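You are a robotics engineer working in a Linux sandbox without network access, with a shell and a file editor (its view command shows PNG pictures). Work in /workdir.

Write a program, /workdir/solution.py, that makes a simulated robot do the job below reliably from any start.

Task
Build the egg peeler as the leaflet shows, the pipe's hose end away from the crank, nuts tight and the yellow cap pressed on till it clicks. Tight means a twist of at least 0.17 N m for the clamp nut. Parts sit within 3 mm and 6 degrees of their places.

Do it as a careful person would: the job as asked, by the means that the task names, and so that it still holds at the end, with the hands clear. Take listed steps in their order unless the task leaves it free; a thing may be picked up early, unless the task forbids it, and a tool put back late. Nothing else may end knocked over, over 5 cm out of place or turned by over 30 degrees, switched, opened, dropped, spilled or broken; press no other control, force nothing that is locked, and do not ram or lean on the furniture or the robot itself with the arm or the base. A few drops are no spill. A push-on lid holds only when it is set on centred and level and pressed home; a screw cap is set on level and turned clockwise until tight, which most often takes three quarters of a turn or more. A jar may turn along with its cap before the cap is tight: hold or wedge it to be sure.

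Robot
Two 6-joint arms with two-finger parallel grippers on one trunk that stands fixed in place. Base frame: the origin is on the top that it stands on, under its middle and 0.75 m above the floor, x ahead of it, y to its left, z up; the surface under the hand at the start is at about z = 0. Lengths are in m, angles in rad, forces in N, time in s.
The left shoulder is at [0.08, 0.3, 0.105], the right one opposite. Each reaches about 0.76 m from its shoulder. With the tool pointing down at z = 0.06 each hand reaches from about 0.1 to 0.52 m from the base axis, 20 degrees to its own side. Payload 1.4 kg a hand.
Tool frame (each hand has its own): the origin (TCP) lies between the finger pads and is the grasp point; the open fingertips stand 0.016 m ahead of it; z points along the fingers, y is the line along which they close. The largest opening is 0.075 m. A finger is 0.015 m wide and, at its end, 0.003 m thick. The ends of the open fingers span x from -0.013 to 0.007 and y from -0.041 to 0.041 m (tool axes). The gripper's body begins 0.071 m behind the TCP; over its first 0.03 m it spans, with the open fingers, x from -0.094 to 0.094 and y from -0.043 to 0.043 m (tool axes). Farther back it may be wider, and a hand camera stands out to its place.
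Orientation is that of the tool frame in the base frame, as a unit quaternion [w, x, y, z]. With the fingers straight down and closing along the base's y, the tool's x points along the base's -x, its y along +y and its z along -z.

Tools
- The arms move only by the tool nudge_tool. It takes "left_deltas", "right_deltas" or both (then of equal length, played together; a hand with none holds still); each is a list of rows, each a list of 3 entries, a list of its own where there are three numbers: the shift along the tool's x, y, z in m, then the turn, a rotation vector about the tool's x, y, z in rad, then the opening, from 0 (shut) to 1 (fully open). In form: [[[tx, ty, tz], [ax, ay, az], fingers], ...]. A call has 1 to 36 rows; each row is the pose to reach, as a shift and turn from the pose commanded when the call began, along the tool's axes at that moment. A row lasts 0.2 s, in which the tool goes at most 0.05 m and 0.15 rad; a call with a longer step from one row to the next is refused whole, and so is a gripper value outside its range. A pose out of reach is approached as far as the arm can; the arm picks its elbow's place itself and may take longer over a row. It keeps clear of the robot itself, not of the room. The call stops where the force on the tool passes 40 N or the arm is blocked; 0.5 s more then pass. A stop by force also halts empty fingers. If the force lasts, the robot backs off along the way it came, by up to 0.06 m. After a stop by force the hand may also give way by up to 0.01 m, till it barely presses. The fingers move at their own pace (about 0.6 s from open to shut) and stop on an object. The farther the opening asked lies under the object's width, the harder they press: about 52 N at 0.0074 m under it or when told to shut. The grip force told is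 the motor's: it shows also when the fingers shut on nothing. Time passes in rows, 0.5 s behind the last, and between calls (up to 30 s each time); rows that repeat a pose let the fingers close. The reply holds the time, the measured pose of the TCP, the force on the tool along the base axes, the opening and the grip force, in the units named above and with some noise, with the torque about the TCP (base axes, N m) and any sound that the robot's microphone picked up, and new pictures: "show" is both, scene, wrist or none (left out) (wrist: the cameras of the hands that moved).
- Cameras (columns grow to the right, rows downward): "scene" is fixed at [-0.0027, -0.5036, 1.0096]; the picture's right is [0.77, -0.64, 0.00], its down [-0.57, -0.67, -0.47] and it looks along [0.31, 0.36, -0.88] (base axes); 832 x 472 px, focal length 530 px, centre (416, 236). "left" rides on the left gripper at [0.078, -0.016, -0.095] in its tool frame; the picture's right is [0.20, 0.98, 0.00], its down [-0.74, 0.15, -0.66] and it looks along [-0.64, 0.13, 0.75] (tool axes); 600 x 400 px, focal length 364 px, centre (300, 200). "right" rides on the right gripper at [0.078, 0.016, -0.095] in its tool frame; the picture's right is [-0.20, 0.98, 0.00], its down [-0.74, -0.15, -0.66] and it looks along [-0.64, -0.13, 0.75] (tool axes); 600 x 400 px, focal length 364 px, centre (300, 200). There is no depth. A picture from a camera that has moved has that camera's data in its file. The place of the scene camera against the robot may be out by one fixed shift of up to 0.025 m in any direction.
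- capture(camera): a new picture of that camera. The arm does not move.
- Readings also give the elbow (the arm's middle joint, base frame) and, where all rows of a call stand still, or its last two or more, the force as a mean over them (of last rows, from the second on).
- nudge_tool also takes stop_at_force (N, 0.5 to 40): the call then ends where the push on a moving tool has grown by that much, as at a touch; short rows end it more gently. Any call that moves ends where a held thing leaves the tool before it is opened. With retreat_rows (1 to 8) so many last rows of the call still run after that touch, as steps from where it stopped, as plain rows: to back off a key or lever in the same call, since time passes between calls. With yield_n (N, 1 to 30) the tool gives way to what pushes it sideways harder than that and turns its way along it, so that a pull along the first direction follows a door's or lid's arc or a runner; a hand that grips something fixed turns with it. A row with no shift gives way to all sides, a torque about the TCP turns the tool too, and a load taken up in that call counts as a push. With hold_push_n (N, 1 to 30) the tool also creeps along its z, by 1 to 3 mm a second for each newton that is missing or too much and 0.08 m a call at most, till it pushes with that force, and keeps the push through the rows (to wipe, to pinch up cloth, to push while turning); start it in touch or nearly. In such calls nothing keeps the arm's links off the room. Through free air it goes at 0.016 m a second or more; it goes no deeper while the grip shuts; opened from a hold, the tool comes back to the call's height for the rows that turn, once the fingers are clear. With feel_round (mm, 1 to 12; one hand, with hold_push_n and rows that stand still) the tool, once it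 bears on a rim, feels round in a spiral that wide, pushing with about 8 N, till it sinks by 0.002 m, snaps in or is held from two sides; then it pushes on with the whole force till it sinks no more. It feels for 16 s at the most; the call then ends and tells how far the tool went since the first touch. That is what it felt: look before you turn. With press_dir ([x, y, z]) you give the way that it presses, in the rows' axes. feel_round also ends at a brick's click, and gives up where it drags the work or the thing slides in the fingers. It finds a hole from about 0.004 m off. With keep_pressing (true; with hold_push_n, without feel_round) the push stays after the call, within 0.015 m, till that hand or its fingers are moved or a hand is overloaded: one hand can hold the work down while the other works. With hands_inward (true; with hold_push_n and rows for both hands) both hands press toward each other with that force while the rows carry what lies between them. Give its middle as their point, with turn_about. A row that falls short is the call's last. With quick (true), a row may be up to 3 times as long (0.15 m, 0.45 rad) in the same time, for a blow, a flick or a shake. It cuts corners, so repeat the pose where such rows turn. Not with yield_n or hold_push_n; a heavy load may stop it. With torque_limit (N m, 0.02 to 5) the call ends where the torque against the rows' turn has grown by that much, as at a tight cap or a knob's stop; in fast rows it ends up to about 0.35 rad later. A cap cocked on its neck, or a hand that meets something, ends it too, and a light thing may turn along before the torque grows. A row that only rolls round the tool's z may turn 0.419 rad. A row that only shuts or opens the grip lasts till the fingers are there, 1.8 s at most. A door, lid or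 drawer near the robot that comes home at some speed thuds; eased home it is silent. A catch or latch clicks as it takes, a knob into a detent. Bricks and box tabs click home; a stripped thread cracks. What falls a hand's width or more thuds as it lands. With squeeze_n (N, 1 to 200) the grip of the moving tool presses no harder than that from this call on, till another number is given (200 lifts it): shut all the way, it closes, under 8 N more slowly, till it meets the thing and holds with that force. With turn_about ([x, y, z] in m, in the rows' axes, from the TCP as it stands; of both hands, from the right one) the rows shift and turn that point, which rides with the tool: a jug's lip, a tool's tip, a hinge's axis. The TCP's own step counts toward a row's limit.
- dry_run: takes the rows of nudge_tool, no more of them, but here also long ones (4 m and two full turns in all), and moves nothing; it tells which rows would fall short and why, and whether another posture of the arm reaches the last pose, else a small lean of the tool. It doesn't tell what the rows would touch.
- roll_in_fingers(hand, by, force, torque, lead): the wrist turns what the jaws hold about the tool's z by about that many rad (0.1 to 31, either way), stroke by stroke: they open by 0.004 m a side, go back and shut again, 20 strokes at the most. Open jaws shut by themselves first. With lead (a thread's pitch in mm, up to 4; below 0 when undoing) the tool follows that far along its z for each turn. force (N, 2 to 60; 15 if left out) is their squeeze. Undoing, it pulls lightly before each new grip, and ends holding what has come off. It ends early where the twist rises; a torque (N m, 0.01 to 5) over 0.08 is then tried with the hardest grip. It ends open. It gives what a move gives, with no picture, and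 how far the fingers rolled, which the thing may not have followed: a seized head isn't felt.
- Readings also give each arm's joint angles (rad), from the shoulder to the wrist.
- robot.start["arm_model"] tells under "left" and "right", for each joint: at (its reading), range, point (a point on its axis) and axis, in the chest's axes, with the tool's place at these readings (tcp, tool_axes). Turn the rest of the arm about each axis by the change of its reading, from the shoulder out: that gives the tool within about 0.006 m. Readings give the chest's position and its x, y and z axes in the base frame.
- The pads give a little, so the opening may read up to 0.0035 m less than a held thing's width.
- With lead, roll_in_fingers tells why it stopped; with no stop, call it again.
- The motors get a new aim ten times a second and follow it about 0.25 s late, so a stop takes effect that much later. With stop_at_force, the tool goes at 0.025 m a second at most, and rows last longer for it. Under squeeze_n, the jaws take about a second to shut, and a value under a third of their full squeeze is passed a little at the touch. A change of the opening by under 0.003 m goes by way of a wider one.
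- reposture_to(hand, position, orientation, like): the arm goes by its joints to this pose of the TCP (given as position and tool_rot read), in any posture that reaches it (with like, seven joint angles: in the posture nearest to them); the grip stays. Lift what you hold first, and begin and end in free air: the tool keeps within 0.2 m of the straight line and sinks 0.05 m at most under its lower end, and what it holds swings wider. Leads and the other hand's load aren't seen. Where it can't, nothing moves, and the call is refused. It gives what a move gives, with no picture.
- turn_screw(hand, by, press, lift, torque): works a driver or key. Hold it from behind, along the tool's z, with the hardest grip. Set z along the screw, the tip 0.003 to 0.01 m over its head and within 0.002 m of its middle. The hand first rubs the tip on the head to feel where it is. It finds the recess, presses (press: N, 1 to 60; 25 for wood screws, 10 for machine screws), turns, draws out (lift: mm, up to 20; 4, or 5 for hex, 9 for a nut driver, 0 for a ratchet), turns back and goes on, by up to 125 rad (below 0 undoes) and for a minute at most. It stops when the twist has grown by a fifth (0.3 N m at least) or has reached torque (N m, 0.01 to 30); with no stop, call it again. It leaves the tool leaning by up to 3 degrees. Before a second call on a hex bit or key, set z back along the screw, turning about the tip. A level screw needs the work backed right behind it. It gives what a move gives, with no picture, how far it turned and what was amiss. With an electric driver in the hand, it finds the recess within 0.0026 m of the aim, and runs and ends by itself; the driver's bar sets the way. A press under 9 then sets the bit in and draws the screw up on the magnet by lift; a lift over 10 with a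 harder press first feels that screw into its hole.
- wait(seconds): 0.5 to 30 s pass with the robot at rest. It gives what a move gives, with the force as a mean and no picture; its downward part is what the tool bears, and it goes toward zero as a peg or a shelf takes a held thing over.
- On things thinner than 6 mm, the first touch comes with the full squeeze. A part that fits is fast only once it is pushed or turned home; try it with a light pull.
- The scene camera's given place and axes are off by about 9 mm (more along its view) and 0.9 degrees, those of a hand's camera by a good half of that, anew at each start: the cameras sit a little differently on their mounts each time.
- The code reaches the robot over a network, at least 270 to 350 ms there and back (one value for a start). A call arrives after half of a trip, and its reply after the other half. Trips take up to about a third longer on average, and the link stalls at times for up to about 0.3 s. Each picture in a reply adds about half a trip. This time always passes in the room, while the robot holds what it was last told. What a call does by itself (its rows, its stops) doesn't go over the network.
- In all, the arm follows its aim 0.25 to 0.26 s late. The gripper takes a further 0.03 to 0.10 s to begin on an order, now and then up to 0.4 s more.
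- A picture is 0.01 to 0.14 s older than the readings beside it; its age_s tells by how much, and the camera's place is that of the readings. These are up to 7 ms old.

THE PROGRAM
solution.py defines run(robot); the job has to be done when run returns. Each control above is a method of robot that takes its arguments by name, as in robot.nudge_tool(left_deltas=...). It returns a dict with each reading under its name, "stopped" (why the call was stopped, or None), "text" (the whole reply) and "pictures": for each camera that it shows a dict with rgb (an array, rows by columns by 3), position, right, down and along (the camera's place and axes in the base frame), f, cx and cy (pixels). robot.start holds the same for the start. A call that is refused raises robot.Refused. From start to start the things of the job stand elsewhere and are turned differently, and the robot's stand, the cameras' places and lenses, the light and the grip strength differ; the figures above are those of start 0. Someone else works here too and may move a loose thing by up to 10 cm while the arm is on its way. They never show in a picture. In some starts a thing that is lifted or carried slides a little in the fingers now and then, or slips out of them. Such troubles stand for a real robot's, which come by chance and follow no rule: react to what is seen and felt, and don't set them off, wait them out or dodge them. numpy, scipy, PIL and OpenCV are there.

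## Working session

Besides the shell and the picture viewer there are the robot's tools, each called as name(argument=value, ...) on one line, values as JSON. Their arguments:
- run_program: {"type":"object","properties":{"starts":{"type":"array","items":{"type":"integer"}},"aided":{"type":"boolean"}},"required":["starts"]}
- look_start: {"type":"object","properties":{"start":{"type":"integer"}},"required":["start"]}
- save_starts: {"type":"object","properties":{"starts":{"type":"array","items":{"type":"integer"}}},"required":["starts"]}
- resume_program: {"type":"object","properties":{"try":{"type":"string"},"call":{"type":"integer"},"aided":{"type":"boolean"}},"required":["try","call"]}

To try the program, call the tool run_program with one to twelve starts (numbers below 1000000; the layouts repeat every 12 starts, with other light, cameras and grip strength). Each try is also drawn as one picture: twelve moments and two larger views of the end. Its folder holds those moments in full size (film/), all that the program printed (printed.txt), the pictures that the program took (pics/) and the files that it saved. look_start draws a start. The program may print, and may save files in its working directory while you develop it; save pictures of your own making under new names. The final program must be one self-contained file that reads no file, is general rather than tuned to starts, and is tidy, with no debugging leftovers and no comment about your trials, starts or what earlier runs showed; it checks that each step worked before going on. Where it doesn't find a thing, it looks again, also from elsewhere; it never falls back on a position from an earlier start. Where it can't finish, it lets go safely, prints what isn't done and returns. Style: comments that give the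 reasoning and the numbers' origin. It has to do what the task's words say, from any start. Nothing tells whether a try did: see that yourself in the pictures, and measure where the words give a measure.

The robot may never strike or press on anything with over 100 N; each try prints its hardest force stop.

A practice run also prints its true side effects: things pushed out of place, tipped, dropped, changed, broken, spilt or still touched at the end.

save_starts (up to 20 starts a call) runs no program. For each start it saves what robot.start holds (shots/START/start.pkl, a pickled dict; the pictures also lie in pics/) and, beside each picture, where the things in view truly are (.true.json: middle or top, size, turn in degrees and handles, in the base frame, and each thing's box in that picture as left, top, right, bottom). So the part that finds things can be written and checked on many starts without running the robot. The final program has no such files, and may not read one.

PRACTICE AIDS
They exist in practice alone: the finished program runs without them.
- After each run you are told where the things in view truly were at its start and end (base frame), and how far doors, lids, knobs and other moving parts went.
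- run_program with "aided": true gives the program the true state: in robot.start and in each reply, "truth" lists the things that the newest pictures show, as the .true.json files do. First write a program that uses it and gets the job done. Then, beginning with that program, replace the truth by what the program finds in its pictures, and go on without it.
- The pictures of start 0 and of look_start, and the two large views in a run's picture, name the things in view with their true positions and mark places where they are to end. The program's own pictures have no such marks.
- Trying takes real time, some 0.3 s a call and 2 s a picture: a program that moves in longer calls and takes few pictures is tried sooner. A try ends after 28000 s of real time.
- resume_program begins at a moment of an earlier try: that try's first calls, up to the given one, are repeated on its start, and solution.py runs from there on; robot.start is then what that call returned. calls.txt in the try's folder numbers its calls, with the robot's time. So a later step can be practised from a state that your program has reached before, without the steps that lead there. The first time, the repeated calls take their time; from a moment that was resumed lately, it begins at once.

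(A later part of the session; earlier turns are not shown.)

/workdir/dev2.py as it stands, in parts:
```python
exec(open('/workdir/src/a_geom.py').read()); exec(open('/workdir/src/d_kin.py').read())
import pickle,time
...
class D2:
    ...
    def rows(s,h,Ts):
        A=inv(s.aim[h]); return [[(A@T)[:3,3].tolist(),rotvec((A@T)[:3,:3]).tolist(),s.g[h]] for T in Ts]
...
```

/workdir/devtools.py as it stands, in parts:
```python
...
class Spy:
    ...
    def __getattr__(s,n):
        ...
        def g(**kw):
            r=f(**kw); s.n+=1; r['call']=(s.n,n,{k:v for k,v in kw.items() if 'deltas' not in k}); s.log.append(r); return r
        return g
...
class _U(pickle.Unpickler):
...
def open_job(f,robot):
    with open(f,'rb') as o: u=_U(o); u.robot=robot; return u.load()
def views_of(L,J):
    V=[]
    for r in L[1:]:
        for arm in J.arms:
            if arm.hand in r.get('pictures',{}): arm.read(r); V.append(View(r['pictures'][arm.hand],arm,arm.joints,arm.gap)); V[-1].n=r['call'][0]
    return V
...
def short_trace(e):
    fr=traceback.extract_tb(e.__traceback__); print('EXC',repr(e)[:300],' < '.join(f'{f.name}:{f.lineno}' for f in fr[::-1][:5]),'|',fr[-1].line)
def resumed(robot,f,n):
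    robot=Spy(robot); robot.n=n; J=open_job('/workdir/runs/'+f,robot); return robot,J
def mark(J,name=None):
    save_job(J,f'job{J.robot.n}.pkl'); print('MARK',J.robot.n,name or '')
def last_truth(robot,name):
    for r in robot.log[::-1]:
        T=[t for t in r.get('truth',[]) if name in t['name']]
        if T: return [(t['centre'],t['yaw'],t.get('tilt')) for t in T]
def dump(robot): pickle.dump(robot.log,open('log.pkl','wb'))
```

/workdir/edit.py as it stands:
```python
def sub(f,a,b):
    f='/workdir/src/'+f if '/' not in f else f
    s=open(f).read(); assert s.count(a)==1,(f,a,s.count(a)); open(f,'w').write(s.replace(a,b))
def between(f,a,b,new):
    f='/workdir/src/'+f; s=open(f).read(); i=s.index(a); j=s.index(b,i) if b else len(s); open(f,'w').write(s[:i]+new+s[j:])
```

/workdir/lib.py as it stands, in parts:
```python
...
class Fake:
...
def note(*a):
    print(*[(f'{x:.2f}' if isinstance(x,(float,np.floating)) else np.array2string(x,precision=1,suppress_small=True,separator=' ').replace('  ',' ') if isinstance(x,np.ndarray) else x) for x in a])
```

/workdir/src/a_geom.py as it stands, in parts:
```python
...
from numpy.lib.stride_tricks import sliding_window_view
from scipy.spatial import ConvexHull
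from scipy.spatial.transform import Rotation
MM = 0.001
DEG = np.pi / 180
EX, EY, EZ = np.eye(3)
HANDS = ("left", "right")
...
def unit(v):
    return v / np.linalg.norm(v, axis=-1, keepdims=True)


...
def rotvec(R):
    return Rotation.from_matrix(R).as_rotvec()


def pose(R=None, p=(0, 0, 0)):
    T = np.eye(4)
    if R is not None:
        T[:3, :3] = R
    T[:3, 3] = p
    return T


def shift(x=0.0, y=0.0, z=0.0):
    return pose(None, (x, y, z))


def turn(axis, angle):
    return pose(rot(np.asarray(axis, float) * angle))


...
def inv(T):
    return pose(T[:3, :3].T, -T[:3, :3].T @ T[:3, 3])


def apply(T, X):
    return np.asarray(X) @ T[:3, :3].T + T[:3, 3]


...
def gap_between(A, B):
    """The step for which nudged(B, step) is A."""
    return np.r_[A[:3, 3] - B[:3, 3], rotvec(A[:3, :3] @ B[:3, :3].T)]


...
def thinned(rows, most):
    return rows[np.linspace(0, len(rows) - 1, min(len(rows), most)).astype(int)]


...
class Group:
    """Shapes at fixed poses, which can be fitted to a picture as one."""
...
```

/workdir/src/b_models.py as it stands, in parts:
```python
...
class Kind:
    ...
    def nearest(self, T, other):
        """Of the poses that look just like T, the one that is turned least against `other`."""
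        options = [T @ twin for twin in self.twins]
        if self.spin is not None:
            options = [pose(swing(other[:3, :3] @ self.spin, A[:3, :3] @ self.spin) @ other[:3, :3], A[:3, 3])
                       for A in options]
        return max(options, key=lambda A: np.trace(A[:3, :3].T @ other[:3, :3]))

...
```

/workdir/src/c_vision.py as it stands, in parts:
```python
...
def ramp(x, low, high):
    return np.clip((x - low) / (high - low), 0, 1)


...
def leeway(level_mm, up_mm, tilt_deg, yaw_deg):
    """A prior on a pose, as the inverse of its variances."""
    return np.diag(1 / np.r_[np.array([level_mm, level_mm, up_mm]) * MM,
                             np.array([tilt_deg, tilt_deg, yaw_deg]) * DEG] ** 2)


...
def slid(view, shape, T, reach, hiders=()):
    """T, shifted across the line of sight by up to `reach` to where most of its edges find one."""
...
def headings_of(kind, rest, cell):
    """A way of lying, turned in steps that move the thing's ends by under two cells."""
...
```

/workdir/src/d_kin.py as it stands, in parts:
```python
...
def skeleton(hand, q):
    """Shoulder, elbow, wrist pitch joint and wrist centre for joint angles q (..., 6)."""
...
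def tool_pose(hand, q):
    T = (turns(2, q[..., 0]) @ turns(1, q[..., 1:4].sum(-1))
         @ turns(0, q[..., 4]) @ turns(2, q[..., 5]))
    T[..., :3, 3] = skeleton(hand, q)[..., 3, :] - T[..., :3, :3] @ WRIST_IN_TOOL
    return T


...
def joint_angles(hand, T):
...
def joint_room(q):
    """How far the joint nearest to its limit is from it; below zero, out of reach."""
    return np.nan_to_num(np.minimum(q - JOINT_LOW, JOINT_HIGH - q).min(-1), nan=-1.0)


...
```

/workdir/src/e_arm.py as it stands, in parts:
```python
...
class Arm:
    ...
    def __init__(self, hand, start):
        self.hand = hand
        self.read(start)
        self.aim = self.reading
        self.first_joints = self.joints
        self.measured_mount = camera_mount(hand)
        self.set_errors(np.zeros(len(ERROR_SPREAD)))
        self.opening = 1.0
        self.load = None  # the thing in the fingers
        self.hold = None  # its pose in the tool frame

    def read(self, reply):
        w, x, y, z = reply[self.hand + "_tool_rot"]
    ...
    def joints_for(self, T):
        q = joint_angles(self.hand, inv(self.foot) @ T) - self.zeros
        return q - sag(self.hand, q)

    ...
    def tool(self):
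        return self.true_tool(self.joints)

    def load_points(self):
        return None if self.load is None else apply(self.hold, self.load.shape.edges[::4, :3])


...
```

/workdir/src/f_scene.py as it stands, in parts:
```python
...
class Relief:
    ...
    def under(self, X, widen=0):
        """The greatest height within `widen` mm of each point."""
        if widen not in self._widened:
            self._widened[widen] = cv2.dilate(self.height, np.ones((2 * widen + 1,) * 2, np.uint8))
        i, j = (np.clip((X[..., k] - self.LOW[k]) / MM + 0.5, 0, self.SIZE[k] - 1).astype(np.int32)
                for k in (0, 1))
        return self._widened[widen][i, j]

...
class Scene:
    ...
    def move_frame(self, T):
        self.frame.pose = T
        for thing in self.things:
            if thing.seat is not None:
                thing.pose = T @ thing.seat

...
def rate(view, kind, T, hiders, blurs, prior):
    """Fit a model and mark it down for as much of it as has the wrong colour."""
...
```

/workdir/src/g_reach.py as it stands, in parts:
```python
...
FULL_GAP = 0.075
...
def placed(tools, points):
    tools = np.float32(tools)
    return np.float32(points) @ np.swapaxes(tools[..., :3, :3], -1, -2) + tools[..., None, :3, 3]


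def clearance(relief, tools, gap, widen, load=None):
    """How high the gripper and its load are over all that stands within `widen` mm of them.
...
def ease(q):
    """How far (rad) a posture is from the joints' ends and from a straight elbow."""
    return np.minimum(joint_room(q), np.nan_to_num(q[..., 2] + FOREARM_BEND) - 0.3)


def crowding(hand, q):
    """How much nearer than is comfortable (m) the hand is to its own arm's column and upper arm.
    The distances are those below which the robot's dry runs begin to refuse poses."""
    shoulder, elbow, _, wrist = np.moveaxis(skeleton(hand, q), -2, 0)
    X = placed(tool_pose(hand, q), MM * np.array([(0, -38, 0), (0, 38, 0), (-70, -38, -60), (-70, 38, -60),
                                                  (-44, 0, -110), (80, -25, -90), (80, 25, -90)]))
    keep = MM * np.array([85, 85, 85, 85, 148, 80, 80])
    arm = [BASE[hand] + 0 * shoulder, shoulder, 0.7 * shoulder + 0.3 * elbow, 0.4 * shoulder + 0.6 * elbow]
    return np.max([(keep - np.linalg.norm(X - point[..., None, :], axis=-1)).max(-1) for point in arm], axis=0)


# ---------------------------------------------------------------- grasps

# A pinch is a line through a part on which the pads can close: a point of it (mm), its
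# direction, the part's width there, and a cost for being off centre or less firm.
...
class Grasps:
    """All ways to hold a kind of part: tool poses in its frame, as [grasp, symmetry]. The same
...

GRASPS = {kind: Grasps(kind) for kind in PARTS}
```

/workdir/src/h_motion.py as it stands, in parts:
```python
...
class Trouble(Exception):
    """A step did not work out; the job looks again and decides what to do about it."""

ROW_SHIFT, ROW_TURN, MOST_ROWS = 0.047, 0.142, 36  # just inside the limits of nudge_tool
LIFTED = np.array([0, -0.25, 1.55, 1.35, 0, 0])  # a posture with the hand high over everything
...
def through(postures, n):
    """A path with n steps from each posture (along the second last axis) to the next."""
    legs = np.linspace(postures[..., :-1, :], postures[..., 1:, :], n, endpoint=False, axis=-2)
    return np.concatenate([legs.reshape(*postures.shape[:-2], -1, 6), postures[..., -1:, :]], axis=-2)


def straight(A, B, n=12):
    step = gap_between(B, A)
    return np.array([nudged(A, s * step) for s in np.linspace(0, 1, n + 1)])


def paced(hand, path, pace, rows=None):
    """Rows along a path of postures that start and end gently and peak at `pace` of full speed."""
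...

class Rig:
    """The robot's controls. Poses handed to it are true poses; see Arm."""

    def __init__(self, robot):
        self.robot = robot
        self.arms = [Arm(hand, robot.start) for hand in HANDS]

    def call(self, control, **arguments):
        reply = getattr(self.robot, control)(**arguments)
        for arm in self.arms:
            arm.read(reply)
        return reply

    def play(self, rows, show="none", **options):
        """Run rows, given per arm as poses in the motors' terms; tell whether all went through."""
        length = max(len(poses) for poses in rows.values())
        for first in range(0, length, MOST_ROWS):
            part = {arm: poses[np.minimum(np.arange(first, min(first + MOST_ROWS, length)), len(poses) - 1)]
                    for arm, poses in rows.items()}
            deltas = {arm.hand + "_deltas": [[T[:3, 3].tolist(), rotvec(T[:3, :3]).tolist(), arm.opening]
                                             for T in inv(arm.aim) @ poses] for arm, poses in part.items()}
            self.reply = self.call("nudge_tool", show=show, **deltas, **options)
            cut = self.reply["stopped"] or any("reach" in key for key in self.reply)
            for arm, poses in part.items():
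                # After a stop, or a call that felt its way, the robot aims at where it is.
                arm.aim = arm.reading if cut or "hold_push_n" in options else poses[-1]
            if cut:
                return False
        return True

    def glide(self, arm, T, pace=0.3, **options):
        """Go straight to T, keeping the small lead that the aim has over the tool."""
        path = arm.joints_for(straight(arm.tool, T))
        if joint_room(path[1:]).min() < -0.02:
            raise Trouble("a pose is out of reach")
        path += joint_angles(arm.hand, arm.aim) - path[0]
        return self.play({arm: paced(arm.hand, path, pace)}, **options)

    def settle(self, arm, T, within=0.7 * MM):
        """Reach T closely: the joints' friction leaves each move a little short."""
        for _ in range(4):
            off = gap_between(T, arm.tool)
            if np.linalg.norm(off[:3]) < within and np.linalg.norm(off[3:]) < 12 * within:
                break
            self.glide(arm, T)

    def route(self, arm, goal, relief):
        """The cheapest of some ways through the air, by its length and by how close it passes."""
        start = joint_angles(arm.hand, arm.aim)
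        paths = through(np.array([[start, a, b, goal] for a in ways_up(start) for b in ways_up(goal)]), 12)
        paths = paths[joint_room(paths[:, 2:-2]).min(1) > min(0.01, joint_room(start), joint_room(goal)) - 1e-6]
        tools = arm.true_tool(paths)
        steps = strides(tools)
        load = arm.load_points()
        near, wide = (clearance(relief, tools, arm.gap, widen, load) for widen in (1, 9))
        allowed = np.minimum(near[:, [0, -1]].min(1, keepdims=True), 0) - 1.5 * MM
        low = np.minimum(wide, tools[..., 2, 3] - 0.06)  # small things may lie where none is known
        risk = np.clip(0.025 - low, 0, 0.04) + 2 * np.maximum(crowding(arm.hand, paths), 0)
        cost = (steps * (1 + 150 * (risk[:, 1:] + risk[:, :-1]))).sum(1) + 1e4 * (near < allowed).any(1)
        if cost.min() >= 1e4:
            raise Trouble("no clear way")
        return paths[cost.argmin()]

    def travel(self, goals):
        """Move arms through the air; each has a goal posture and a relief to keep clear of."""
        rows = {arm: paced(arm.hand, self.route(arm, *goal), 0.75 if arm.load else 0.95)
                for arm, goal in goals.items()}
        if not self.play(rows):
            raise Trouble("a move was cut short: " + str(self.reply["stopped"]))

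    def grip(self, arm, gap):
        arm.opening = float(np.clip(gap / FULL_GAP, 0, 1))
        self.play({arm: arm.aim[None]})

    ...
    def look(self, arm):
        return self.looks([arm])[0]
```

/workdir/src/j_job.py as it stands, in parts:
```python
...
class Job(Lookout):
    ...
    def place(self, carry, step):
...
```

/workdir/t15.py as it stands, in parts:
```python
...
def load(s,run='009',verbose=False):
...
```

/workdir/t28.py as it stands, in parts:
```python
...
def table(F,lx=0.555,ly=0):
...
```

```bash
cd /workdir && cp -r src src_old1 && python - <<'EOF'
from edit import *
between('g_reach.py','def crowding(hand, q):','\n\n# ---------------------------------------------------------------- grasps','''def crowding(hand, q):
    """How much nearer than is comfortable (m) the arm is to the mast, or the hand to its own
    column and upper arm. Below these distances the robot's dry runs begin to refuse poses."""
    shoulder, elbow, pitch, wrist = np.moveaxis(skeleton(hand, q), -2, 0)
    X = placed(tool_pose(hand, q), MM * np.array([(0, -38, 0), (0, 38, 0), (-70, -38, -60), (-70, 38, -60),
                                                  (-44, 0, -110), (80, -25, -90), (80, 25, -90)]))
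    keep = MM * np.array([85, 85, 85, 85, 148, 80, 80])
    arm = [BASE[hand] + 0 * shoulder, shoulder, 0.7 * shoulder + 0.3 * elbow, 0.4 * shoulder + 0.6 * elbow]
    own = [(keep - np.linalg.norm(X - point[..., None, :], axis=-1)).max(-1) for point in arm]
    forearm = np.linalg.norm(np.linspace(elbow, pitch, 7)[..., :2], axis=-1).min(0)
    gripper = np.linalg.norm([wrist[..., :2], X[..., 4, :2]], axis=-1).min(0)
    return np.max([*own, 0.075 - forearm, 0.095 - gripper], axis=0)
''')
sub('g_reach.py','''GRASPS = {kind: Grasps(kind) for kind in PARTS}
''','''GRASPS = {kind: Grasps(kind) for kind in PARTS}


def grasp_costs(arm, T, tools, gaps, relief, rise):
    """What it costs this arm to have its tool at T @ tools [grasp, symmetry], opened by gaps
    [grasp]; infinite where the hand has no room, or can't also be `rise` higher."""
    cost = np.full(tools.shape[:2], np.inf)
    up = T[2, :3] @ tools[..., :3, :3]
    index = np.argwhere((up[..., 2] < -0.55) & (np.abs(up[..., 1]) < 0.55))
    tools = T @ tools[tuple(index.T)]
    room = ease(arm.joints_for(shift(z=rise) @ tools))
    index, tools, room = (a[room > 0.04] for a in (index, tools, room))
    q, gap = arm.joints_for(tools), gaps[index[:, 0]]
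    room = np.minimum(room, ease(q))
    fits = (room > 0.04) & (clearance(relief, tools, gap, 0) > 1.2 * MM)
    index, tools, room, q, gap = (a[fits] for a in (index, tools, room, q, gap))
    tight = sum(clearance(relief, tools, gap, widen) < above * MM for widen, above in ((2, 2), (5, 3.5)))
    cost[tuple(index.T)] = (0.7 * tight + 10 * np.maximum(0.2 - room, 0) + 2 * (1 + tools[:, 2, 2])
                            + 6 * tools[:, 2, 1] ** 2 + 150 * np.maximum(crowding(arm.hand, q) + 0.005, 0)
                            + arm.reluctance(tools))
    return cost
''')
sub('e_arm.py','''        self.hold = None  # its pose in the tool frame
''','''        self.hold = None  # its pose in the tool frame
        self.setbacks = []  # tool poses at which something did not work
''')
sub('e_arm.py','''    def load_points(self):''','''    def reluctance(self, tools):
        """A cost for poses within some 2 cm and 15 degrees of one that has failed before."""
        cost = np.zeros(len(tools))
        for T in self.setbacks:
            apart = (((tools - T)[:, :3] / [0.37, 0.37, 0.37, 0.02]) ** 2).sum((1, 2))
            cost += 5 * np.exp(-apart)
        return cost

    def load_points(self):''')
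between('h_motion.py','    def play(self','    def route(','''    def play(self, rows, show="none", **options):
        """Run rows, given per arm as poses in the motors' terms; tell whether all went through."""
        length = max(len(poses) for poses in rows.values())
        for first in range(0, length, MOST_ROWS):
            part = {arm: poses[np.minimum(np.arange(first, min(first + MOST_ROWS, length)), len(poses) - 1)]
                    for arm, poses in rows.items()}
            self.reply = self.call("nudge_tool", show=show, **deltas(part), **options)
            short = [arm for arm in rows if any(key.startswith(arm.hand + " hand out of reach") for key in self.reply)]
            for arm, poses in part.items():
                # After a stop or a shortfall, or a call that felt its way, the robot aims at where it is.
                cut = self.reply["stopped"] or arm in short or "hold_push_n" in options
                arm.aim = arm.reading if cut else poses[-1]
            if self.reply["stopped"] or short:
                return False
        return True

    def can_reach(self, arm, q):
        """Whether the robot would let the arm go on to this posture; it has limits of its own."""
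        path = tool_pose(arm.hand, np.linspace(joint_angles(arm.hand, arm.aim), q, 7)[1:])
        return "fall short" not in self.robot.dry_run(**deltas({arm: path}))["text"]

    def glide(self, arm, T, pace=0.3, **options):
        """Go straight to T, keeping the small lead that the aim has over the tool."""
        path = arm.joints_for(straight(arm.tool, T))
        if joint_room(path[1:]).min() < -0.02:
            raise Trouble("a pose is out of reach")
        path += joint_angles(arm.hand, arm.aim) - path[0]
        return self.play({arm: paced(arm.hand, path, pace)}, **options)

    def settle(self, arm, T, within):
        """Reach T closely: the joints' friction leaves each move a little short."""
        for _ in range(4):
            off = gap_between(T, arm.tool)
            if np.linalg.norm(off[:3]) < within and np.linalg.norm(off[3:]) < 12 * within:
                return
            if not self.glide(arm, T) or np.linalg.norm(arm.force) > 12:
                break
        if np.linalg.norm(gap_between(T, arm.tool)[:3]) > 3 * MM:
            arm.setbacks.append(T)
            raise Trouble("the hand does not get where it should")

    def press(self, arm, force, rows=3, **options):
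        """Bear straight down with that force, whichever way the tool leans."""
        lower = tool_pose(arm.hand, arm.joints_for(shift(z=-5 * MM) @ arm.tool))
        down = arm.aim[:3, :3].T @ unit(lower[:3, 3] - tool_pose(arm.hand, arm.joints_for(arm.tool))[:3, 3])
        return self.play({arm: np.array([arm.aim] * rows)}, hold_push_n=force, press_dir=down.tolist(), **options)

''')
sub('h_motion.py','''class Rig:''','''def deltas(rows):
    """The arguments that tell the robot to take each arm through its poses."""
    return {arm.hand + "_deltas": [[T[:3, 3].tolist(), rotvec(T[:3, :3]).tolist(), arm.opening]
                                   for T in inv(arm.aim) @ poses] for arm, poses in rows.items()}


class Rig:''')
sub('h_motion.py','''            raise Trouble("a move was cut short: " + str(self.reply["stopped"]))''','''            raise Trouble("a move was cut short: " + (self.reply["stopped"] or "out of reach"))''')
EOF
cat > src/j_hands.py <<'EOF'


# ---------------------------------------------------------------- the leaflet

# A step puts a kind of part on a seat (mm, in the frame). The part first meets what guides it
# `entry` mm higher, and is let go `drop` mm over its seat if the fingers have no room lower down.
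Step = namedtuple("Step", "kind seat entry drop")
MIDDLE = sum(PIERS) / 2


def steps_of(kind, places, entry, drop=0):
    return [Step(kind, shift(*np.array(place) * MM), entry * MM, drop * MM) for place in places]


STAGES = [steps_of(PAN, [(MIDDLE, 0, 30)], 66),
          steps_of(BLOCK, [(x, 0, 63) for x in PIERS], 50),
          steps_of(DRIVE, [(MIDDLE, -ROLLER_Y, 62.5)], 18),
          steps_of(IDLER, [(MIDDLE, ROLLER_Y, 62.5)], 18, 11),
          steps_of(CLAMP, [(x, 0, 96) for x in PIERS], 24),
          steps_of(NUT, [(x, y * STUD_Y, 91.3) for x in PIERS for y in BOTH], 16),
          steps_of(GUARD, [(MIDDLE, y * GUARD_Y, 81.3) for y in BOTH], 22),
          steps_of(SPACER, [(*SPINDLE_XY, 61)], 58),
          steps_of(WHEEL, [(*SPINDLE_XY, 84)], 32),
          steps_of(CAP, [(*SPINDLE_XY, 104)], 10),
          steps_of(PIPE, [(MIDDLE, 0, 132)], 14)]


# ---------------------------------------------------------------- taking parts and putting them down

# One carry of a part: `grasp` is the tool's pose in the part's frame, and `stop` the place on
# the table where it is to be put down for another grasp, or None if it goes to its seat.
Carry = namedtuple("Carry", "cost arm grasp width stop")
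REGRASP_COST = 3.5
LIFT = 0.028


class Hands(Lookout):

    def taking_costs(self, kind, T, relief):
        """[arm, grasp, symmetry], for a part that lies at T."""
        grasps = GRASPS[kind]
        return np.array([grasp_costs(arm, T, grasps.tools, grasps.width + 8 * MM, relief, 0.022) for arm in self.arms])

    def seating_costs(self, step, relief, arms, tools, widths):
        goal = self.scene.frame.pose @ shift(z=step.drop) @ step.seat
        rise = step.entry - step.drop + 6 * MM
        return 1.5 * np.array([grasp_costs(arm, goal, tools, widths + 4 * MM, relief, rise) for arm in arms])

    def stops(self, kind, relief):
        """Poses, well spread, in which a part can stand free on the table or on a tray."""
        rest = kind.rests[0]
        poses = headings_of(kind, rest, 0.2 * kind.radius)
        reach = np.array([np.linalg.norm(CELLS - BASE[hand], axis=1) for hand in HANDS])
        cells = CELLS[np.argsort(np.abs(reach.max(0) - 0.37) + 2 * np.maximum(0.22 - reach.min(0), 0))]
        found = []
        for T in poses:
            X = cells[:, None] + apply(T, thinned(kind.shape.edges, 120)[:, :3])
            ground = relief.under(X).min(1)
            free = (relief.under(X, 14).max(1) < ground + 0.5 * MM) & (ground < 9 * MM)
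            for _ in range(max(4, 16 // len(poses))):
                if free.any():
                    k = free.argmax()
                    found.append(shift(*cells[k, :2], ground[k]) @ T)
                    free &= np.linalg.norm(cells - cells[k], axis=1) > 0.07
        return found

    def plan(self, thing, step, detours=True):
        """The first carry of the cheapest way to get a thing to its seat. Where no grasp suits
        both ends, that way leads over one or two stops on the table."""
        grasps, relief = GRASPS[thing.kind], self.relief(None, [thing])
        take = self.taking_costs(thing.kind, thing.pose, relief)
        first = take.min(2) + grasps.cost
        onward = self.seating_costs(step, relief, self.arms, grasps.tools, grasps.width).min(2)
        stops, way = [None], np.zeros(onward.shape, int)
        if detours and (first + onward).min() > first.min() + REGRASP_COST + (grasps.cost + onward).min() + 1:
            stops += self.stops(thing.kind, relief)
            there = np.array([self.taking_costs(thing.kind, T, relief).min(2) for T in stops[1:]])
            for _ in range(2):
                from_stop = REGRASP_COST + (there + grasps.cost + onward).min((1, 2))
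                ways = np.concatenate([onward[None], there + from_stop[:, None, None]])
                way, onward = np.where(ways.argmin(0) > 0, ways.argmin(0), way), ways.min(0)
        a, k = np.unravel_index((first + onward).argmin(), first.shape)
        return Carry(first[a, k] + onward[a, k], self.arms[a], grasps.tools[k, take[a, k].argmin()],
                     grasps.width[k], stops[way[a, k]])

    def go(self, arm, q):
        for other in self.arms:
            if other is not arm and np.abs(other.joints - PARKED[other.hand]).max() > 0.1:
                self.travel({other: (PARKED[other.hand], self.relief())})
        self.travel({arm: (q, self.relief(arm))})

    def over(self, arm, T, height):
        """The posture that has the tool so much over T. What the wrist can't keep upright of
        that height is made by leaning the whole arm back."""
        for share in (1, 0.75, 0.5, 0.25, 0):
            q = arm.joints_for(shift(z=share * height) @ T)
            if ease(q) > 0.03:
                break
        return q - [0, (1 - share) * height / np.linalg.norm((T[:3, 3] - BASE[arm.hand])[:2]), 0, 0, 0, 0]

    def rise(self, arm, height):
        path = through(np.array([arm.joints, self.over(arm, arm.tool, height / 2), self.over(arm, arm.tool, height)]), 4)
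        return self.play({arm: paced(arm.hand, path, 0.3)})

    def refit(self, view, thing, reach):
        hiders = self.scene.hiders(view, thing.pose, thing.kind.radius, [thing] + self.scene.of(TRAY))
        matches = [rate(view, thing.kind, T, hiders, (6, 4, 2.5, 1.5, 0.8), leeway(6, 2, 4, 8))
                   for T in (thing.pose, slid(view, thing.shape, thing.pose, reach, hiders))]
        return max(matches, key=lambda match: match.score)

    def inspect(self, thing, arm, reach):
        """Bring a thing's pose up to date from where the hand is."""
        match = self.refit(self.look(arm), thing, reach)
        note(" see", thing.kind.name, arm.hand, match.score, match.share, gap_between(match.pose, thing.pose) * U)
        if match.score < 0.33:
            raise Missing(thing)
        thing.pose = match.pose

    def approach(self, thing, step):
        """Hover over a thing, and settle on a carry that the robot can make."""
        arm, looked = None, False
        for _ in range(14):
            carry = self.plan(thing, step)
            if not np.isfinite(carry.cost):
                break
            T = thing.pose @ carry.grasp
            if carry.arm is not arm:
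                arm = carry.arm
                arm.opening = 1.0
                self.go(arm, self.over(arm, T, 0.075))
                self.inspect(thing, arm, 0.015)
            elif crowding(arm.hand, arm.joints_for(T)) < -0.03 or self.can_reach(arm, arm.joints_for(T)):
                return carry
            else:
                arm.setbacks.append(T)
        raise Trouble(f"no hand can take the {thing.kind.name}")

    def pick(self, thing, step):
        carry = self.approach(thing, step)
        arm = carry.arm
        note("PICK", thing.kind.name, arm.hand, carry.cost, carry.grasp[:3, 3] / MM, (thing.pose @ carry.grasp)[:3, 2] * 10, carry.stop is not None and carry.stop[:3, 3] / MM)
        self.go(arm, self.over(arm, thing.pose @ carry.grasp, 0.03))
        before = thing.pose
        self.inspect(thing, arm, 0.004)
        T = thing.kind.nearest(thing.pose, before) @ carry.grasp
        arm.opening = min((carry.width + 0.009) / FULL_GAP, 1)
        self.settle(arm, shift(z=0.02) @ T, 1.0 * MM)
        self.glide(arm, T)
        self.settle(arm, T, 1.2 * MM)
        self.grip(arm, 0)
        note(" gap", arm.gap / MM, carry.width / MM, "off", gap_between(arm.tool, T) * U)
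        if abs(arm.gap + 0.8 * MM - carry.width) > 2.5 * MM:
            arm.setbacks.append(T)
            self.let_go(arm)
            raise Trouble(f"the fingers missed the {thing.kind.name}")
        arm.load, arm.hold, arm.width, thing.held = thing, inv(arm.tool) @ thing.pose, arm.gap, True
        self.rise(arm, LIFT)
        return carry

    def let_go(self, arm):
        """Open a little and go up. The aim is first brought back to the hand, lest it spring."""
        self.play({arm: paced(arm.hand, np.array([joint_angles(arm.hand, arm.aim), arm.joints]), 0.3)})
        self.grip(arm, arm.gap + 0.006)
        if arm.load:
            arm.load.pose, arm.load.held, arm.load = arm.tool @ arm.hold, False, None
        self.rise(arm, 0.04)

    def fit_load(self, view):
        """Find the held part in the picture. The pads centre it and set it square to them, but
        it may have slid down between them, and pivoted about the line on which they close."""
        arm = view.arm
        if arm.gap < arm.width - 2.5 * MM:
            raise Missing(arm.load)
        axes = np.kron(np.eye(2), view.tool[:3, :3])
        prior = axes @ np.diag(1 / np.r_[np.array([3, 0.4, 2]) * MM, np.array([1.5, 4, 1.5]) * DEG] ** 2) @ axes.T
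        down = -view.tool[2, :3] * [1, 0, 1]
        best = None
        for drop, pivot in itertools.product(np.arange(0, 31, 5) * MM, np.array([0, -8, 8, -18, 18]) * DEG):
            T = view.tool @ turn(EY, pivot) @ shift(*drop * down) @ arm.hold
            match = fit(view, arm.load.shape, T, prior, (9, 6, 4, 2.5, 1.5, 0.8))
            if best is None or match.score * ramp(match.share, 0.05, 0.2) > best.score + 0.05:
                best = match
            if best.score > 0.55:
                break
        hold = arm.load.kind.nearest(inv(view.tool) @ best.pose, arm.hold)
        note("  load", best.score, best.share, gap_between(hold, arm.hold) * U)
        if best.score > 0.3:
            arm.hold = hold

    def set_down(self, arm, stop):
        """Stand the load on the table at that stop, or else at the best one for the way it is held."""
        thing, relief = arm.load, self.relief()
        for near in (0.05, 0.012):
            tools = (GRASPS[thing.kind].symmetries @ inv(arm.hold))[None]
            T = self.cheapest(arm, tools, [stop] * (stop is not None), relief)
            if T is None:
                T = self.cheapest(arm, tools, self.stops(thing.kind, relief), relief)
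            if T is None:
                raise Trouble(f"the {thing.kind.name} can't be put down as it is held")
            stop = T @ arm.hold
            self.go(arm, self.over(arm, T, near))
            self.fit_load(self.look(arm))
        T = thing.kind.nearest(stop, arm.tool @ arm.hold) @ inv(arm.hold)
        self.settle(arm, shift(z=8 * MM) @ T, 1.5 * MM)
        self.glide(arm, shift(z=-2 * MM) @ T, 0.15, stop_at_force=6)
        self.let_go(arm)
        thing.pose = stop

    def cheapest(self, arm, tools, places, relief):
        options = [(cost, T @ tool) for T in places for cost, tool in
                   zip(grasp_costs(arm, T, tools, np.array([arm.width + 6 * MM]), relief, 0.015)[0], tools[0])]
        cost, T = min(options, key=lambda option: option[0], default=(np.inf, None))
        return T if np.isfinite(cost) else None
EOF
cat > src/k_job.py <<'EOF'


# ---------------------------------------------------------------- the job

class Job(Hands):

    def choose(self, steps):
        """Of the parts and seats that are left of one stage, the pair to begin with."""
        things = [thing for thing in self.scene.of(steps[0].kind) if thing.seat is None]
        if len(things) == len(steps) == 1:
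            return things[0], steps[0]
        costs = np.minimum([[self.plan(thing, step, False).cost for step in steps] for thing in things], 15)
        i, j = min(zip(*linear_sum_assignment(costs)), key=lambda pair: costs[pair])
        return things[i], steps[j]

    def fit_frame(self, view, known):
        """The frame with all that is on it, as one more picture shows it. `known` is the inverse
        variance of its pose so far; the new one is returned."""
        arm, frame = view.arm, self.scene.frame
        fitted = [thing for thing in self.scene.things if thing.seat is not None]
        whole = Group([(FRAME.shape, np.eye(4))] + [(thing.shape, thing.seat) for thing in fitted])
        hiders = self.scene.hiders(view, frame.pose, FRAME.radius, [frame] + fitted)
        if arm.load:
            hiders.append((arm.load.shape, view.tool @ arm.hold))
        match = fit(view, whole, frame.pose, known, (5, 3, 1.5, 0.8), hiders)
        note("  frame", match.score, match.share, gap_between(match.pose, frame.pose) * U)
        self.scene.move_frame(match.pose)
        return np.linalg.inv(np.linalg.inv(match.certainty + known) + np.linalg.inv(leeway(0.3, 0.3, 0.1, 0.1)))

    def seating(self, arm, step):
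        """The best tool pose for putting the load, as it is held now, on its seat."""
        tools = (GRASPS[step.kind].symmetries @ inv(arm.hold))[None]
        cost = self.seating_costs(step, self.relief(), [arm], tools, np.array([arm.width]))[0, 0]
        if not np.isfinite(cost.min()):
            raise Trouble(f"the {step.kind.name} can't be fitted as it is held")
        tools = self.scene.frame.pose @ step.seat @ tools[0]
        return tools[np.argmin(cost + 0.5 * np.linalg.norm(tools[:, :3, :3] - arm.tool[:3, :3], axis=(1, 2)))]

    def onto(self, arm, step, height):
        """The tool pose that has the load so much over its seat, turned no more than it must be."""
        seat = self.scene.frame.pose @ shift(z=height) @ step.seat
        return step.kind.nearest(seat, arm.tool @ arm.hold) @ inv(arm.hold)

    def line_up(self, arm, step, height, known):
        for _ in range(4):
            self.settle(arm, self.onto(arm, step, height), 0.4 * MM)
            view = self.look(arm)
            self.fit_load(view)
            known = self.fit_frame(view, known)
            off = gap_between(self.onto(arm, step, height) @ arm.hold, arm.tool @ arm.hold)
            note("  off", off * U)
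            if np.linalg.norm(off[:2]) < 0.5 * MM and np.linalg.norm(off[3:]) < 0.6 * DEG and abs(off[2]) < 2 * MM:
                break
        return known

    def height_over(self, arm, step):
        return (inv(self.scene.frame.pose @ step.seat) @ arm.tool @ arm.hold)[2, 3]

    def bring(self, arm, step):
        self.go(arm, self.over(arm, shift(z=step.entry) @ self.seating(arm, step), 0.035))
        view = self.look(arm)
        self.fit_load(view)
        known = self.fit_frame(view, leeway(1.5, 1, 0.3, 0.4))
        self.go(arm, arm.joints_for(shift(z=step.entry + 6 * MM) @ self.seating(arm, step)))
        return self.line_up(arm, step, step.entry + 3 * MM, known)

    def lower(self, arm, step):
        self.glide(arm, self.onto(arm, step, step.drop or -3 * MM), 0.15, stop_at_force=8)
        note(" down", self.height_over(arm, step) / MM, arm.force, (self.reply["stopped"] or "")[:200])
        return self.height_over(arm, step)

    def seat(self, arm, step):
        thing = arm.load
        self.let_go(arm)
        thing.seat, thing.pose = step.seat, self.scene.frame.pose @ step.seat
EOF
rm src/j_job.py
python - <<'EOF'
from edit import *
sub('a_geom.py','from scipy.spatial import ConvexHull','from scipy.optimize import linear_sum_assignment\nfrom scipy.spatial import ConvexHull')
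sub('h_motion.py','''ROW_SHIFT, ROW_TURN''','''class Missing(Trouble):
    """A thing is not where it was thought to be."""

    def __init__(self, thing):
        super().__init__(f"the {thing.kind.name} is not where it was")
        self.thing = thing


ROW_SHIFT, ROW_TURN''')
sub('e_arm.py','''        self.setbacks =''','''        self.width = 0.0  # the opening at which they closed on it
        self.setbacks =''')
sub('/workdir/devtools.py','''    with open(f,'rb') as o: u=_U(o); u.robot=robot; return u.load()''','''    with open(f,'rb') as o: u=_U(o); u.robot=robot; J=u.load()
    for a in J.arms: a.__dict__.setdefault('setbacks',[]); a.__dict__.setdefault('width',0.)
    for p in J.viewpoints.values(): p.__dict__.setdefault('freshness',np.ones(len(p.postures)))
    return J''')
sub('/workdir/devtools.py',"r=f(**kw); s.n+=1;","r=f(**kw); s.n+=n!='dry_run';")
EOF
cat > t22.py <<'EOF'
from devtools import *
run=sys.argv[1]; s=int(run.split('start')[1].split('/')[0]); J=open_job(f'runs/{run}',Fake(s)); sc=J.scene
for steps in STAGES[int(sys.argv[2]):int(sys.argv[3])]:
  steps=list(steps)
  while steps:
    t=time.time(); th,st=J.choose(steps); steps=[x for x in steps if x is not st]; t1=time.time(); c=J.plan(th,st)
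    note(st.kind.name,th.place*1000,st.seat[:2,3]*1000,t1-t,time.time()-t1,c.cost,c.arm.hand,c.grasp[:3,3]*1000,(th.pose@c.grasp)[:3,2]*10,c.stop is not None and c.stop[:3,3]*1000)
    th.seat=st.seat; th.pose=sc.frame.pose@st.seat
EOF
python t22.py 013_start1/job63.pkl 0 11
```

```text
shell pan [158.8 430.2 11.1] [-40.  0.] 0.00 0.91 4.82 left [ 2.7 -0. 12.5] [-1.7 -3.2 -9.3] [140. -60. 14.]
bearing block [450.3 77.6 13.2] [-125.  0.] 0.51 0.13 0.23 left [0. 6.7 7.9] [ 0.3 -1.7 -9.8] False
bearing block [172.3 212.8 15.5] [45. 0.] 0.00 0.13 1.49 right [ 0. -2.  7.5] [-3.4 2.7 -9. ] False
drive roller [354.8 323.9 23.6] [-40. -13.] 0.00 0.21 0.35 left [8. 0. 8.] [ 1.2 0.1 -9.9] False
idle roller [409.6 325.9 24.2] [-40. 13.] 0.00 0.20 7.38 left [-15.5  0.  9.5] [ 0.2 -5. -8.6] False
bearing clamp [ 353.6 -306.  28.5] [45. 0.] 0.48 0.12 0.28 right [ 0.  0.7 11.9] [ 1.7 0.8 -9.8] False
bearing clamp [ 89.9 -422.  20.8] [-125.  0.] 0.00 0.12 3.09 right [0. 2.7 7.5] [ 0.2 3.6 -9.3] False
clamp nut [213.1  7.3  6.6] [-125.  47.] 3.25 0.20 2.63 left [-1.9 0. 10.8] [ 1.9 -0.1 -9.8] False
clamp nut [444.3 -82.3  7. ] [45. 47.] 1.83 0.18 2.92 right [ 0.5 -1.8 10.8] [-0.2 1.6 -9.9] False
clamp nut [ 151.3 -232.   6.4] [-125. -47.] 0.85 0.20 6.50 right [-1.  3.6 10.3] [ 0.9 -3. -9.5] False
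clamp nut [92.6 32.2 5.7] [ 45. -47.] 0.00 0.22 7.13 right [-1.  1.7 10.8] [ 1.1 -1.6 -9.8] False
side guard [ 492. -269.5  31.5] [-40. -35.] 0.58 0.14 0.21 right [ 0.7 -0. 13.9] [ 0.2 -1.7 -9.9] False
side guard [ 437.3 -269.5  29.9] [-40. 35.] 0.00 0.14 0.90 right [16.7 0. 17.5] [ 0.2 -3.4 -9.4] False
spacer [ 251.8 -243.9  20.8] [113. -13.] 0.00 0.52 0.17 right [-0.2 0.7 10.9] [ 0.3 -1.5 -9.9] False
crank wheel [ 414.6 -431.4  15.3] [113. -13.] 0.00 0.08 0.88 right [ 1.8 0.5 15.8] [-0.5 -1.7 -9.9] False
spindle cap [ 149.7 -378.   8.6] [113. -13.] 0.00 0.14 4.32 right [-1. -3.6 9.3] [ 1.  3.3 -9.4] False
spray pipe [466.7 304.3 30.1] [-40.  0.] 0.00 0.23 0.30 left [-13.4  0.  3.8] [ 0.2 -3.3 -9.4] False
```

```bash
cd /workdir && cat >> src/k_job.py <<'EOF'

    def plan_strokes(self, nut):
        """The arm, and the tool poses in the nut's frame, of the longest easy clockwise stroke."""
        grasps, relief = GRASPS[NUT], self.relief(None, [nut])
        tools = grasps.tools[:, 23::-1]
        best = (0,)
        for arm in self.arms:
            cost = grasp_costs(arm, self.scene.frame.pose @ nut.seat, tools, grasps.width + 5 * MM, relief, 0.018)
            cost = np.tile(cost + grasps.cost[:, None], 2)
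            for n in range(3, 11):
                worst = sliding_window_view(cost, n, axis=1).max(-1)
                k, first = np.unravel_index(worst.argmin(), worst.shape)
                worth = (n - 1) / (3 + worst[k, first])
                if worth > best[0]:
                    best = worth, arm, tools[k, np.arange(first, first + n) % 24]
        if len(best) == 1:
            raise Trouble("no hand can turn the nut")
        return best[1:]
EOF
cat > solution.py <<'EOF'
import sys; sys.path.insert(0,'/workdir')
from devtools import *
def extra(r): return {k:v for k,v in r.items() if not k.startswith(('left_','right_','chest','left joints','right joints')) and k not in ('text','t','truth','pictures','call','stops so far') and v}
def put(J,robot,th,st):
    while True:
        c=J.pick(th,st); arm=c.arm
        if c.stop is None: break
        J.set_down(arm,c.stop)
    J.bring(arm,st); h=J.lower(arm,st)
    if h>st.entry-2*MM:
        J.look(arm); print(last_truth(robot,st.kind.name))
        J.press(arm,10,feel_round=3); note('feel',J.height_over(arm,st)/MM,extra(J.reply))
    J.look(arm); print(last_truth(robot,st.kind.name))
    return arm
def run(robot):
    robot,J=resumed(robot,'013_start1/job63.pkl',63); sc=J.scene
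    near=lambda k,x,y: min(sc.of(k),key=lambda t:np.linalg.norm(t.place[:2]-[x,y]))
    try:
        st=STAGES[1][1]; arm=put(J,robot,near(BLOCK,.17,.21),st); J.seat(arm,st)
        st=STAGES[4][1]; arm=put(J,robot,near(CLAMP,.35,-.3),st); J.seat(arm,st)
        st=STAGES[5][2]; nut=near(NUT,.21,0); arm=put(J,robot,nut,st); h=J.height_over(arm,st); J.seat(arm,st)
        J.look(arm); print(last_truth(robot,'nut')); mark(J)
        arm,tools=J.plan_strokes(nut); note(arm.hand,len(tools),tools[0][:3,3]*1000,tools[0][:3,2])
        N=lambda h: sc.frame.pose@shift(z=h)@st.seat
        arm.opening=0.03/FULL_GAP; J.go(arm,J.over(arm,N(h)@tools[0],0.025)); J.settle(arm,N(h+0.02)@tools[0],1*MM); J.glide(arm,N(h)@tools[0]); J.settle(arm,N(h)@tools[0],0.7*MM)
        for k in range(14):
            J.grip(arm,0); t0=arm.torque[2]
            ok=J.play({arm:paced(arm.hand,arm.joints_for(N(h-1*MM)@tools),0.95)},torque_limit=0.2,show='wrist')
            z=[t for t in last_truth(robot,'nut') if t[0][2]>0.05]
            note(k,ok,t0,arm.torque[2],arm.force,arm.gap/MM,z,str(extra(J.reply))[:300])
            if z: h=z[0][0][2]-0.0913
            J.grip(arm,0.028); J.play({arm:paced(arm.hand,arm.joints_for(N(h)@tools[::-1]),0.95)})
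            if not ok: break
        mark(J)
    except Exception as e: short_trace(e)
    dump(robot)
EOF
```

```text
(no output)
```

resume_program(try="013_start1", call=63, aided=true)

```text
start 1: the program ran to its end; ended at 606 s after 161 calls; force stops 0; side effects: none; picture: runs/021_start1/film.png
truly, at the start (base frame, m): peeler frame middle [0.33, -0.005, 0.053], turned -90.0 degrees; shell pan middle [0.162, 0.427, 0.018], turned 47.0 degrees; bearing block middle [0.171, 0.212, 0.018], turned -123.0 degrees; bearing block middle [0.449, 0.077, 0.013], turned 178.0 degrees; drive roller middle [0.353, 0.309, 0.026], turned -88.0 degrees; idle roller middle [0.408, 0.322, 0.026], turned -88.0 degrees; spray pipe middle [0.465, 0.318, 0.028], turned -88.0 degrees; bearing clamp middle [0.352, -0.307, 0.04], turned 117.0 degrees; side guard middle [0.435, -0.27, 0.031], turned -90.0 degrees; bearing clamp middle [0.09, -0.423, 0.032], turned 176.0 degrees; side guard middle [0.49, -0.27, 0.031], turned -90.0 degrees; spacer middle [0.25, -0.245, 0.021], turned 12.0 degrees; crank wheel middle [0.413, -0.432, 0.028], turned 55.0 degrees; clamp nut middle [0.09, 0.031, 0.007], turned 93.0 degrees; clamp nut middle [0.211, 0.006, 0.007], turned -21.0 degrees; spindle cap middle [0.148, -0.379, 0.008], turned 147.0 degrees
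truly, at the end (base frame, m): peeler frame middle [0.33, -0.005, 0.053], turned -90.0 degrees; shell pan middle [0.162, 0.427, 0.018], turned 47.0 degrees; bearing block middle [0.33, -0.05, 0.063], turned 90.0 degrees; bearing block middle [0.449, 0.077, 0.013], turned 178.0 degrees; drive roller middle [0.353, 0.309, 0.026], turned -88.0 degrees; idle roller middle [0.408, 0.322, 0.026], turned -88.0 degrees; spray pipe middle [0.465, 0.318, 0.028], turned -88.0 degrees; bearing clamp middle [0.331, -0.05, 0.108], turned 90.0 degrees; side guard middle [0.435, -0.27, 0.031], turned -90.0 degrees; bearing clamp middle [0.09, -0.423, 0.032], turned 176.0 degrees; side guard middle [0.49, -0.27, 0.031], turned -90.0 degrees; spacer middle [0.25, -0.245, 0.021], turned 12.0 degrees; crank wheel middle [0.413, -0.432, 0.028], turned 55.0 degrees; clamp nut middle [0.442, -0.083, 0.007], turned 15.0 degrees; clamp nut middle [0.09, 0.031, 0.007], turned 93.0 degrees; clamp nut middle [0.15, -0.233, 0.007], turned -126.0 degrees
 0.013], 178.0, 0)]
 see bearing clamp right 0.73 0.76 [-0.2 -0.2 -0.6 0.5 -0.3 -0.1]
PICK bearing clamp right 0.28 [ 0.  0.7 11.9] [ 1.7 0.9 -9.8] False
 see bearing clamp right 0.66 0.83 [ 0.4 -0.2 -0.5 0.1 0.  0.1]
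 gap 7.10 7.70 off [ 0.6 0.9 0.1 -0.2 -0.1 -0.1]
  load 0.61 0.59 [-1. -0. -0.8 0.1 -0.1 -0.1]
  frame 0.64 0.39 [-1.1 0.3 0.1 -0.  0.1 -0. ]
  load 0.59 0.58 [-0.1 -0.  0.1 0.3 -0.1 0.1]
  frame 0.63 0.39 [ 0. -0.  0.1 0.  0.1 -0.1]
  off [ 0.3 0.7 -1.4 0.4 0.4 0.1]
  load 0.59 0.58 [ 0. -0. -0. 0. -0. 0.]
  frame 0.63 0.39 [ 0.6 -0.2 0.2 0.  0. -0.1]
  off [ 0.3 -0.  1.8 0.1 0.1 -0.2]
 down 1.78 [0.3 0.4 2.2] 
[([0.33, -0.05, 0.109], 90.0, 1), ([0.09, -0.423, 0.032], 176.0, 0)]
 see clamp nut right 0.82 1.00 [-0.6 -2.4 1.1 1.7 0.6 0.1]
PICK clamp nut right 2.55 [-0. 0. 11.] [ 0.1  0.2 -10. ] False
 see clamp nut right 0.81 1.00 [ 1.4 0.8 -0.5 -0.3 0.1 -0.1]
 gap 21.50 22.80 off [-0.2 -0.2 0.1 -0.1 0.1 0.1]
  load 0.83 0.58 [-0.6 -0.2 0.7 -0.1 0.6 0. ]
  frame 0.64 0.46 [ 1.1 0.6 -0.2 0.1 -0.7 -0.1]
  load 0.80 0.58 [-0. -0.1 0.1 0.1 0.1 -0. ]
  frame 0.62 0.45 [-0.6 0.4 0.3 -0. -0.1 0.2]
  off [-0.3 0.4 1. -0.1 0.2 -0. ]
  load 0.83 0.58 [-0.1 -0.  0.1 0.1 -0.1 -0. ]
  frame 0.62 0.45 [-0.5 0.6 0.1 -0. -0.  0.1]
  off [-0.6 0.6 -0.8 -0.2 0. -0. ]
  load 0.84 0.58 [-0.1 -0.  0.1 0.1 -0.1 -0. ]
  frame 0.64 0.45 [ 0.  0.2 -0.1 -0.  0.  0. ]
  off [ 0.1 -0.1 -0.3 -0.2 -0.1 -0. ]
 down 7.47 [ 1.  1.1 -0.8] stopped in row 7 (right hand): the force on the tool changed by as much as was asked; the commanded pose now lies on the row's line, as far along as the tool got
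[([0.09, 0.031, 0.007], 93.0, 0), ([0.15, -0.233, 0.007], -126.0, 0), ([0.283, -0.05, 0.099], 85.0, 0)]
[([0.09, 0.031, 0.007], 93.0, 0), ([0.15, -0.233, 0.007], -126.0, 0), ([0.283, -0.05, 0.099], 85.0, 0)]
MARK 163 
right 8 [ 0. 0. 11.] [-0. -0. -1.]
0 True -0.01 0.03 [-0.7 -0.8 -1.1] 20.90 [] {}
1 True -0.03 0.01 [ 0.8 -0.6 0. ] 21.90 [] {}
2 True 0.04 0.03 [ 0.4 -1.1 -0.6] 20.30 [] {}
3 True -0.04 0.01 [-0.9 -2.7 0.8] 21.40 [] {}
4 True 0.02 0.07 [ 0.1 -0.7 0. ] 21.60 [] {}
5 True 0.00 0.07 [0.7 1. 0.6] 20.00 [] {}
6 True -0.01 0.03 [ 0.2 0.3 -0.6] 21.30 [] {}
7 True 0.00 0.06 [-0.7 -0.7 0.7] 21.80 [] {}
8 True 0.05 0.05 [0.9 0.6 0.7] 20.30 [] {}
9 True -0.02 0.03 [0.6 0.4 0.7] 21.70 [] {}
10 True -0.03 0.03 [-0.6 -2. -0.2] 21.60 [] {}
11 True 0.01 0.01 [0.5 0.3 0.2] 20.10 [] {}
12 True 0.03 0.01 [2.2 1. 0.4] 21.50 [] {}
13 True -0.04 -0.01 [ 0.5 -1.4 -1. ] 21.90 [] {}
MARK 224
```

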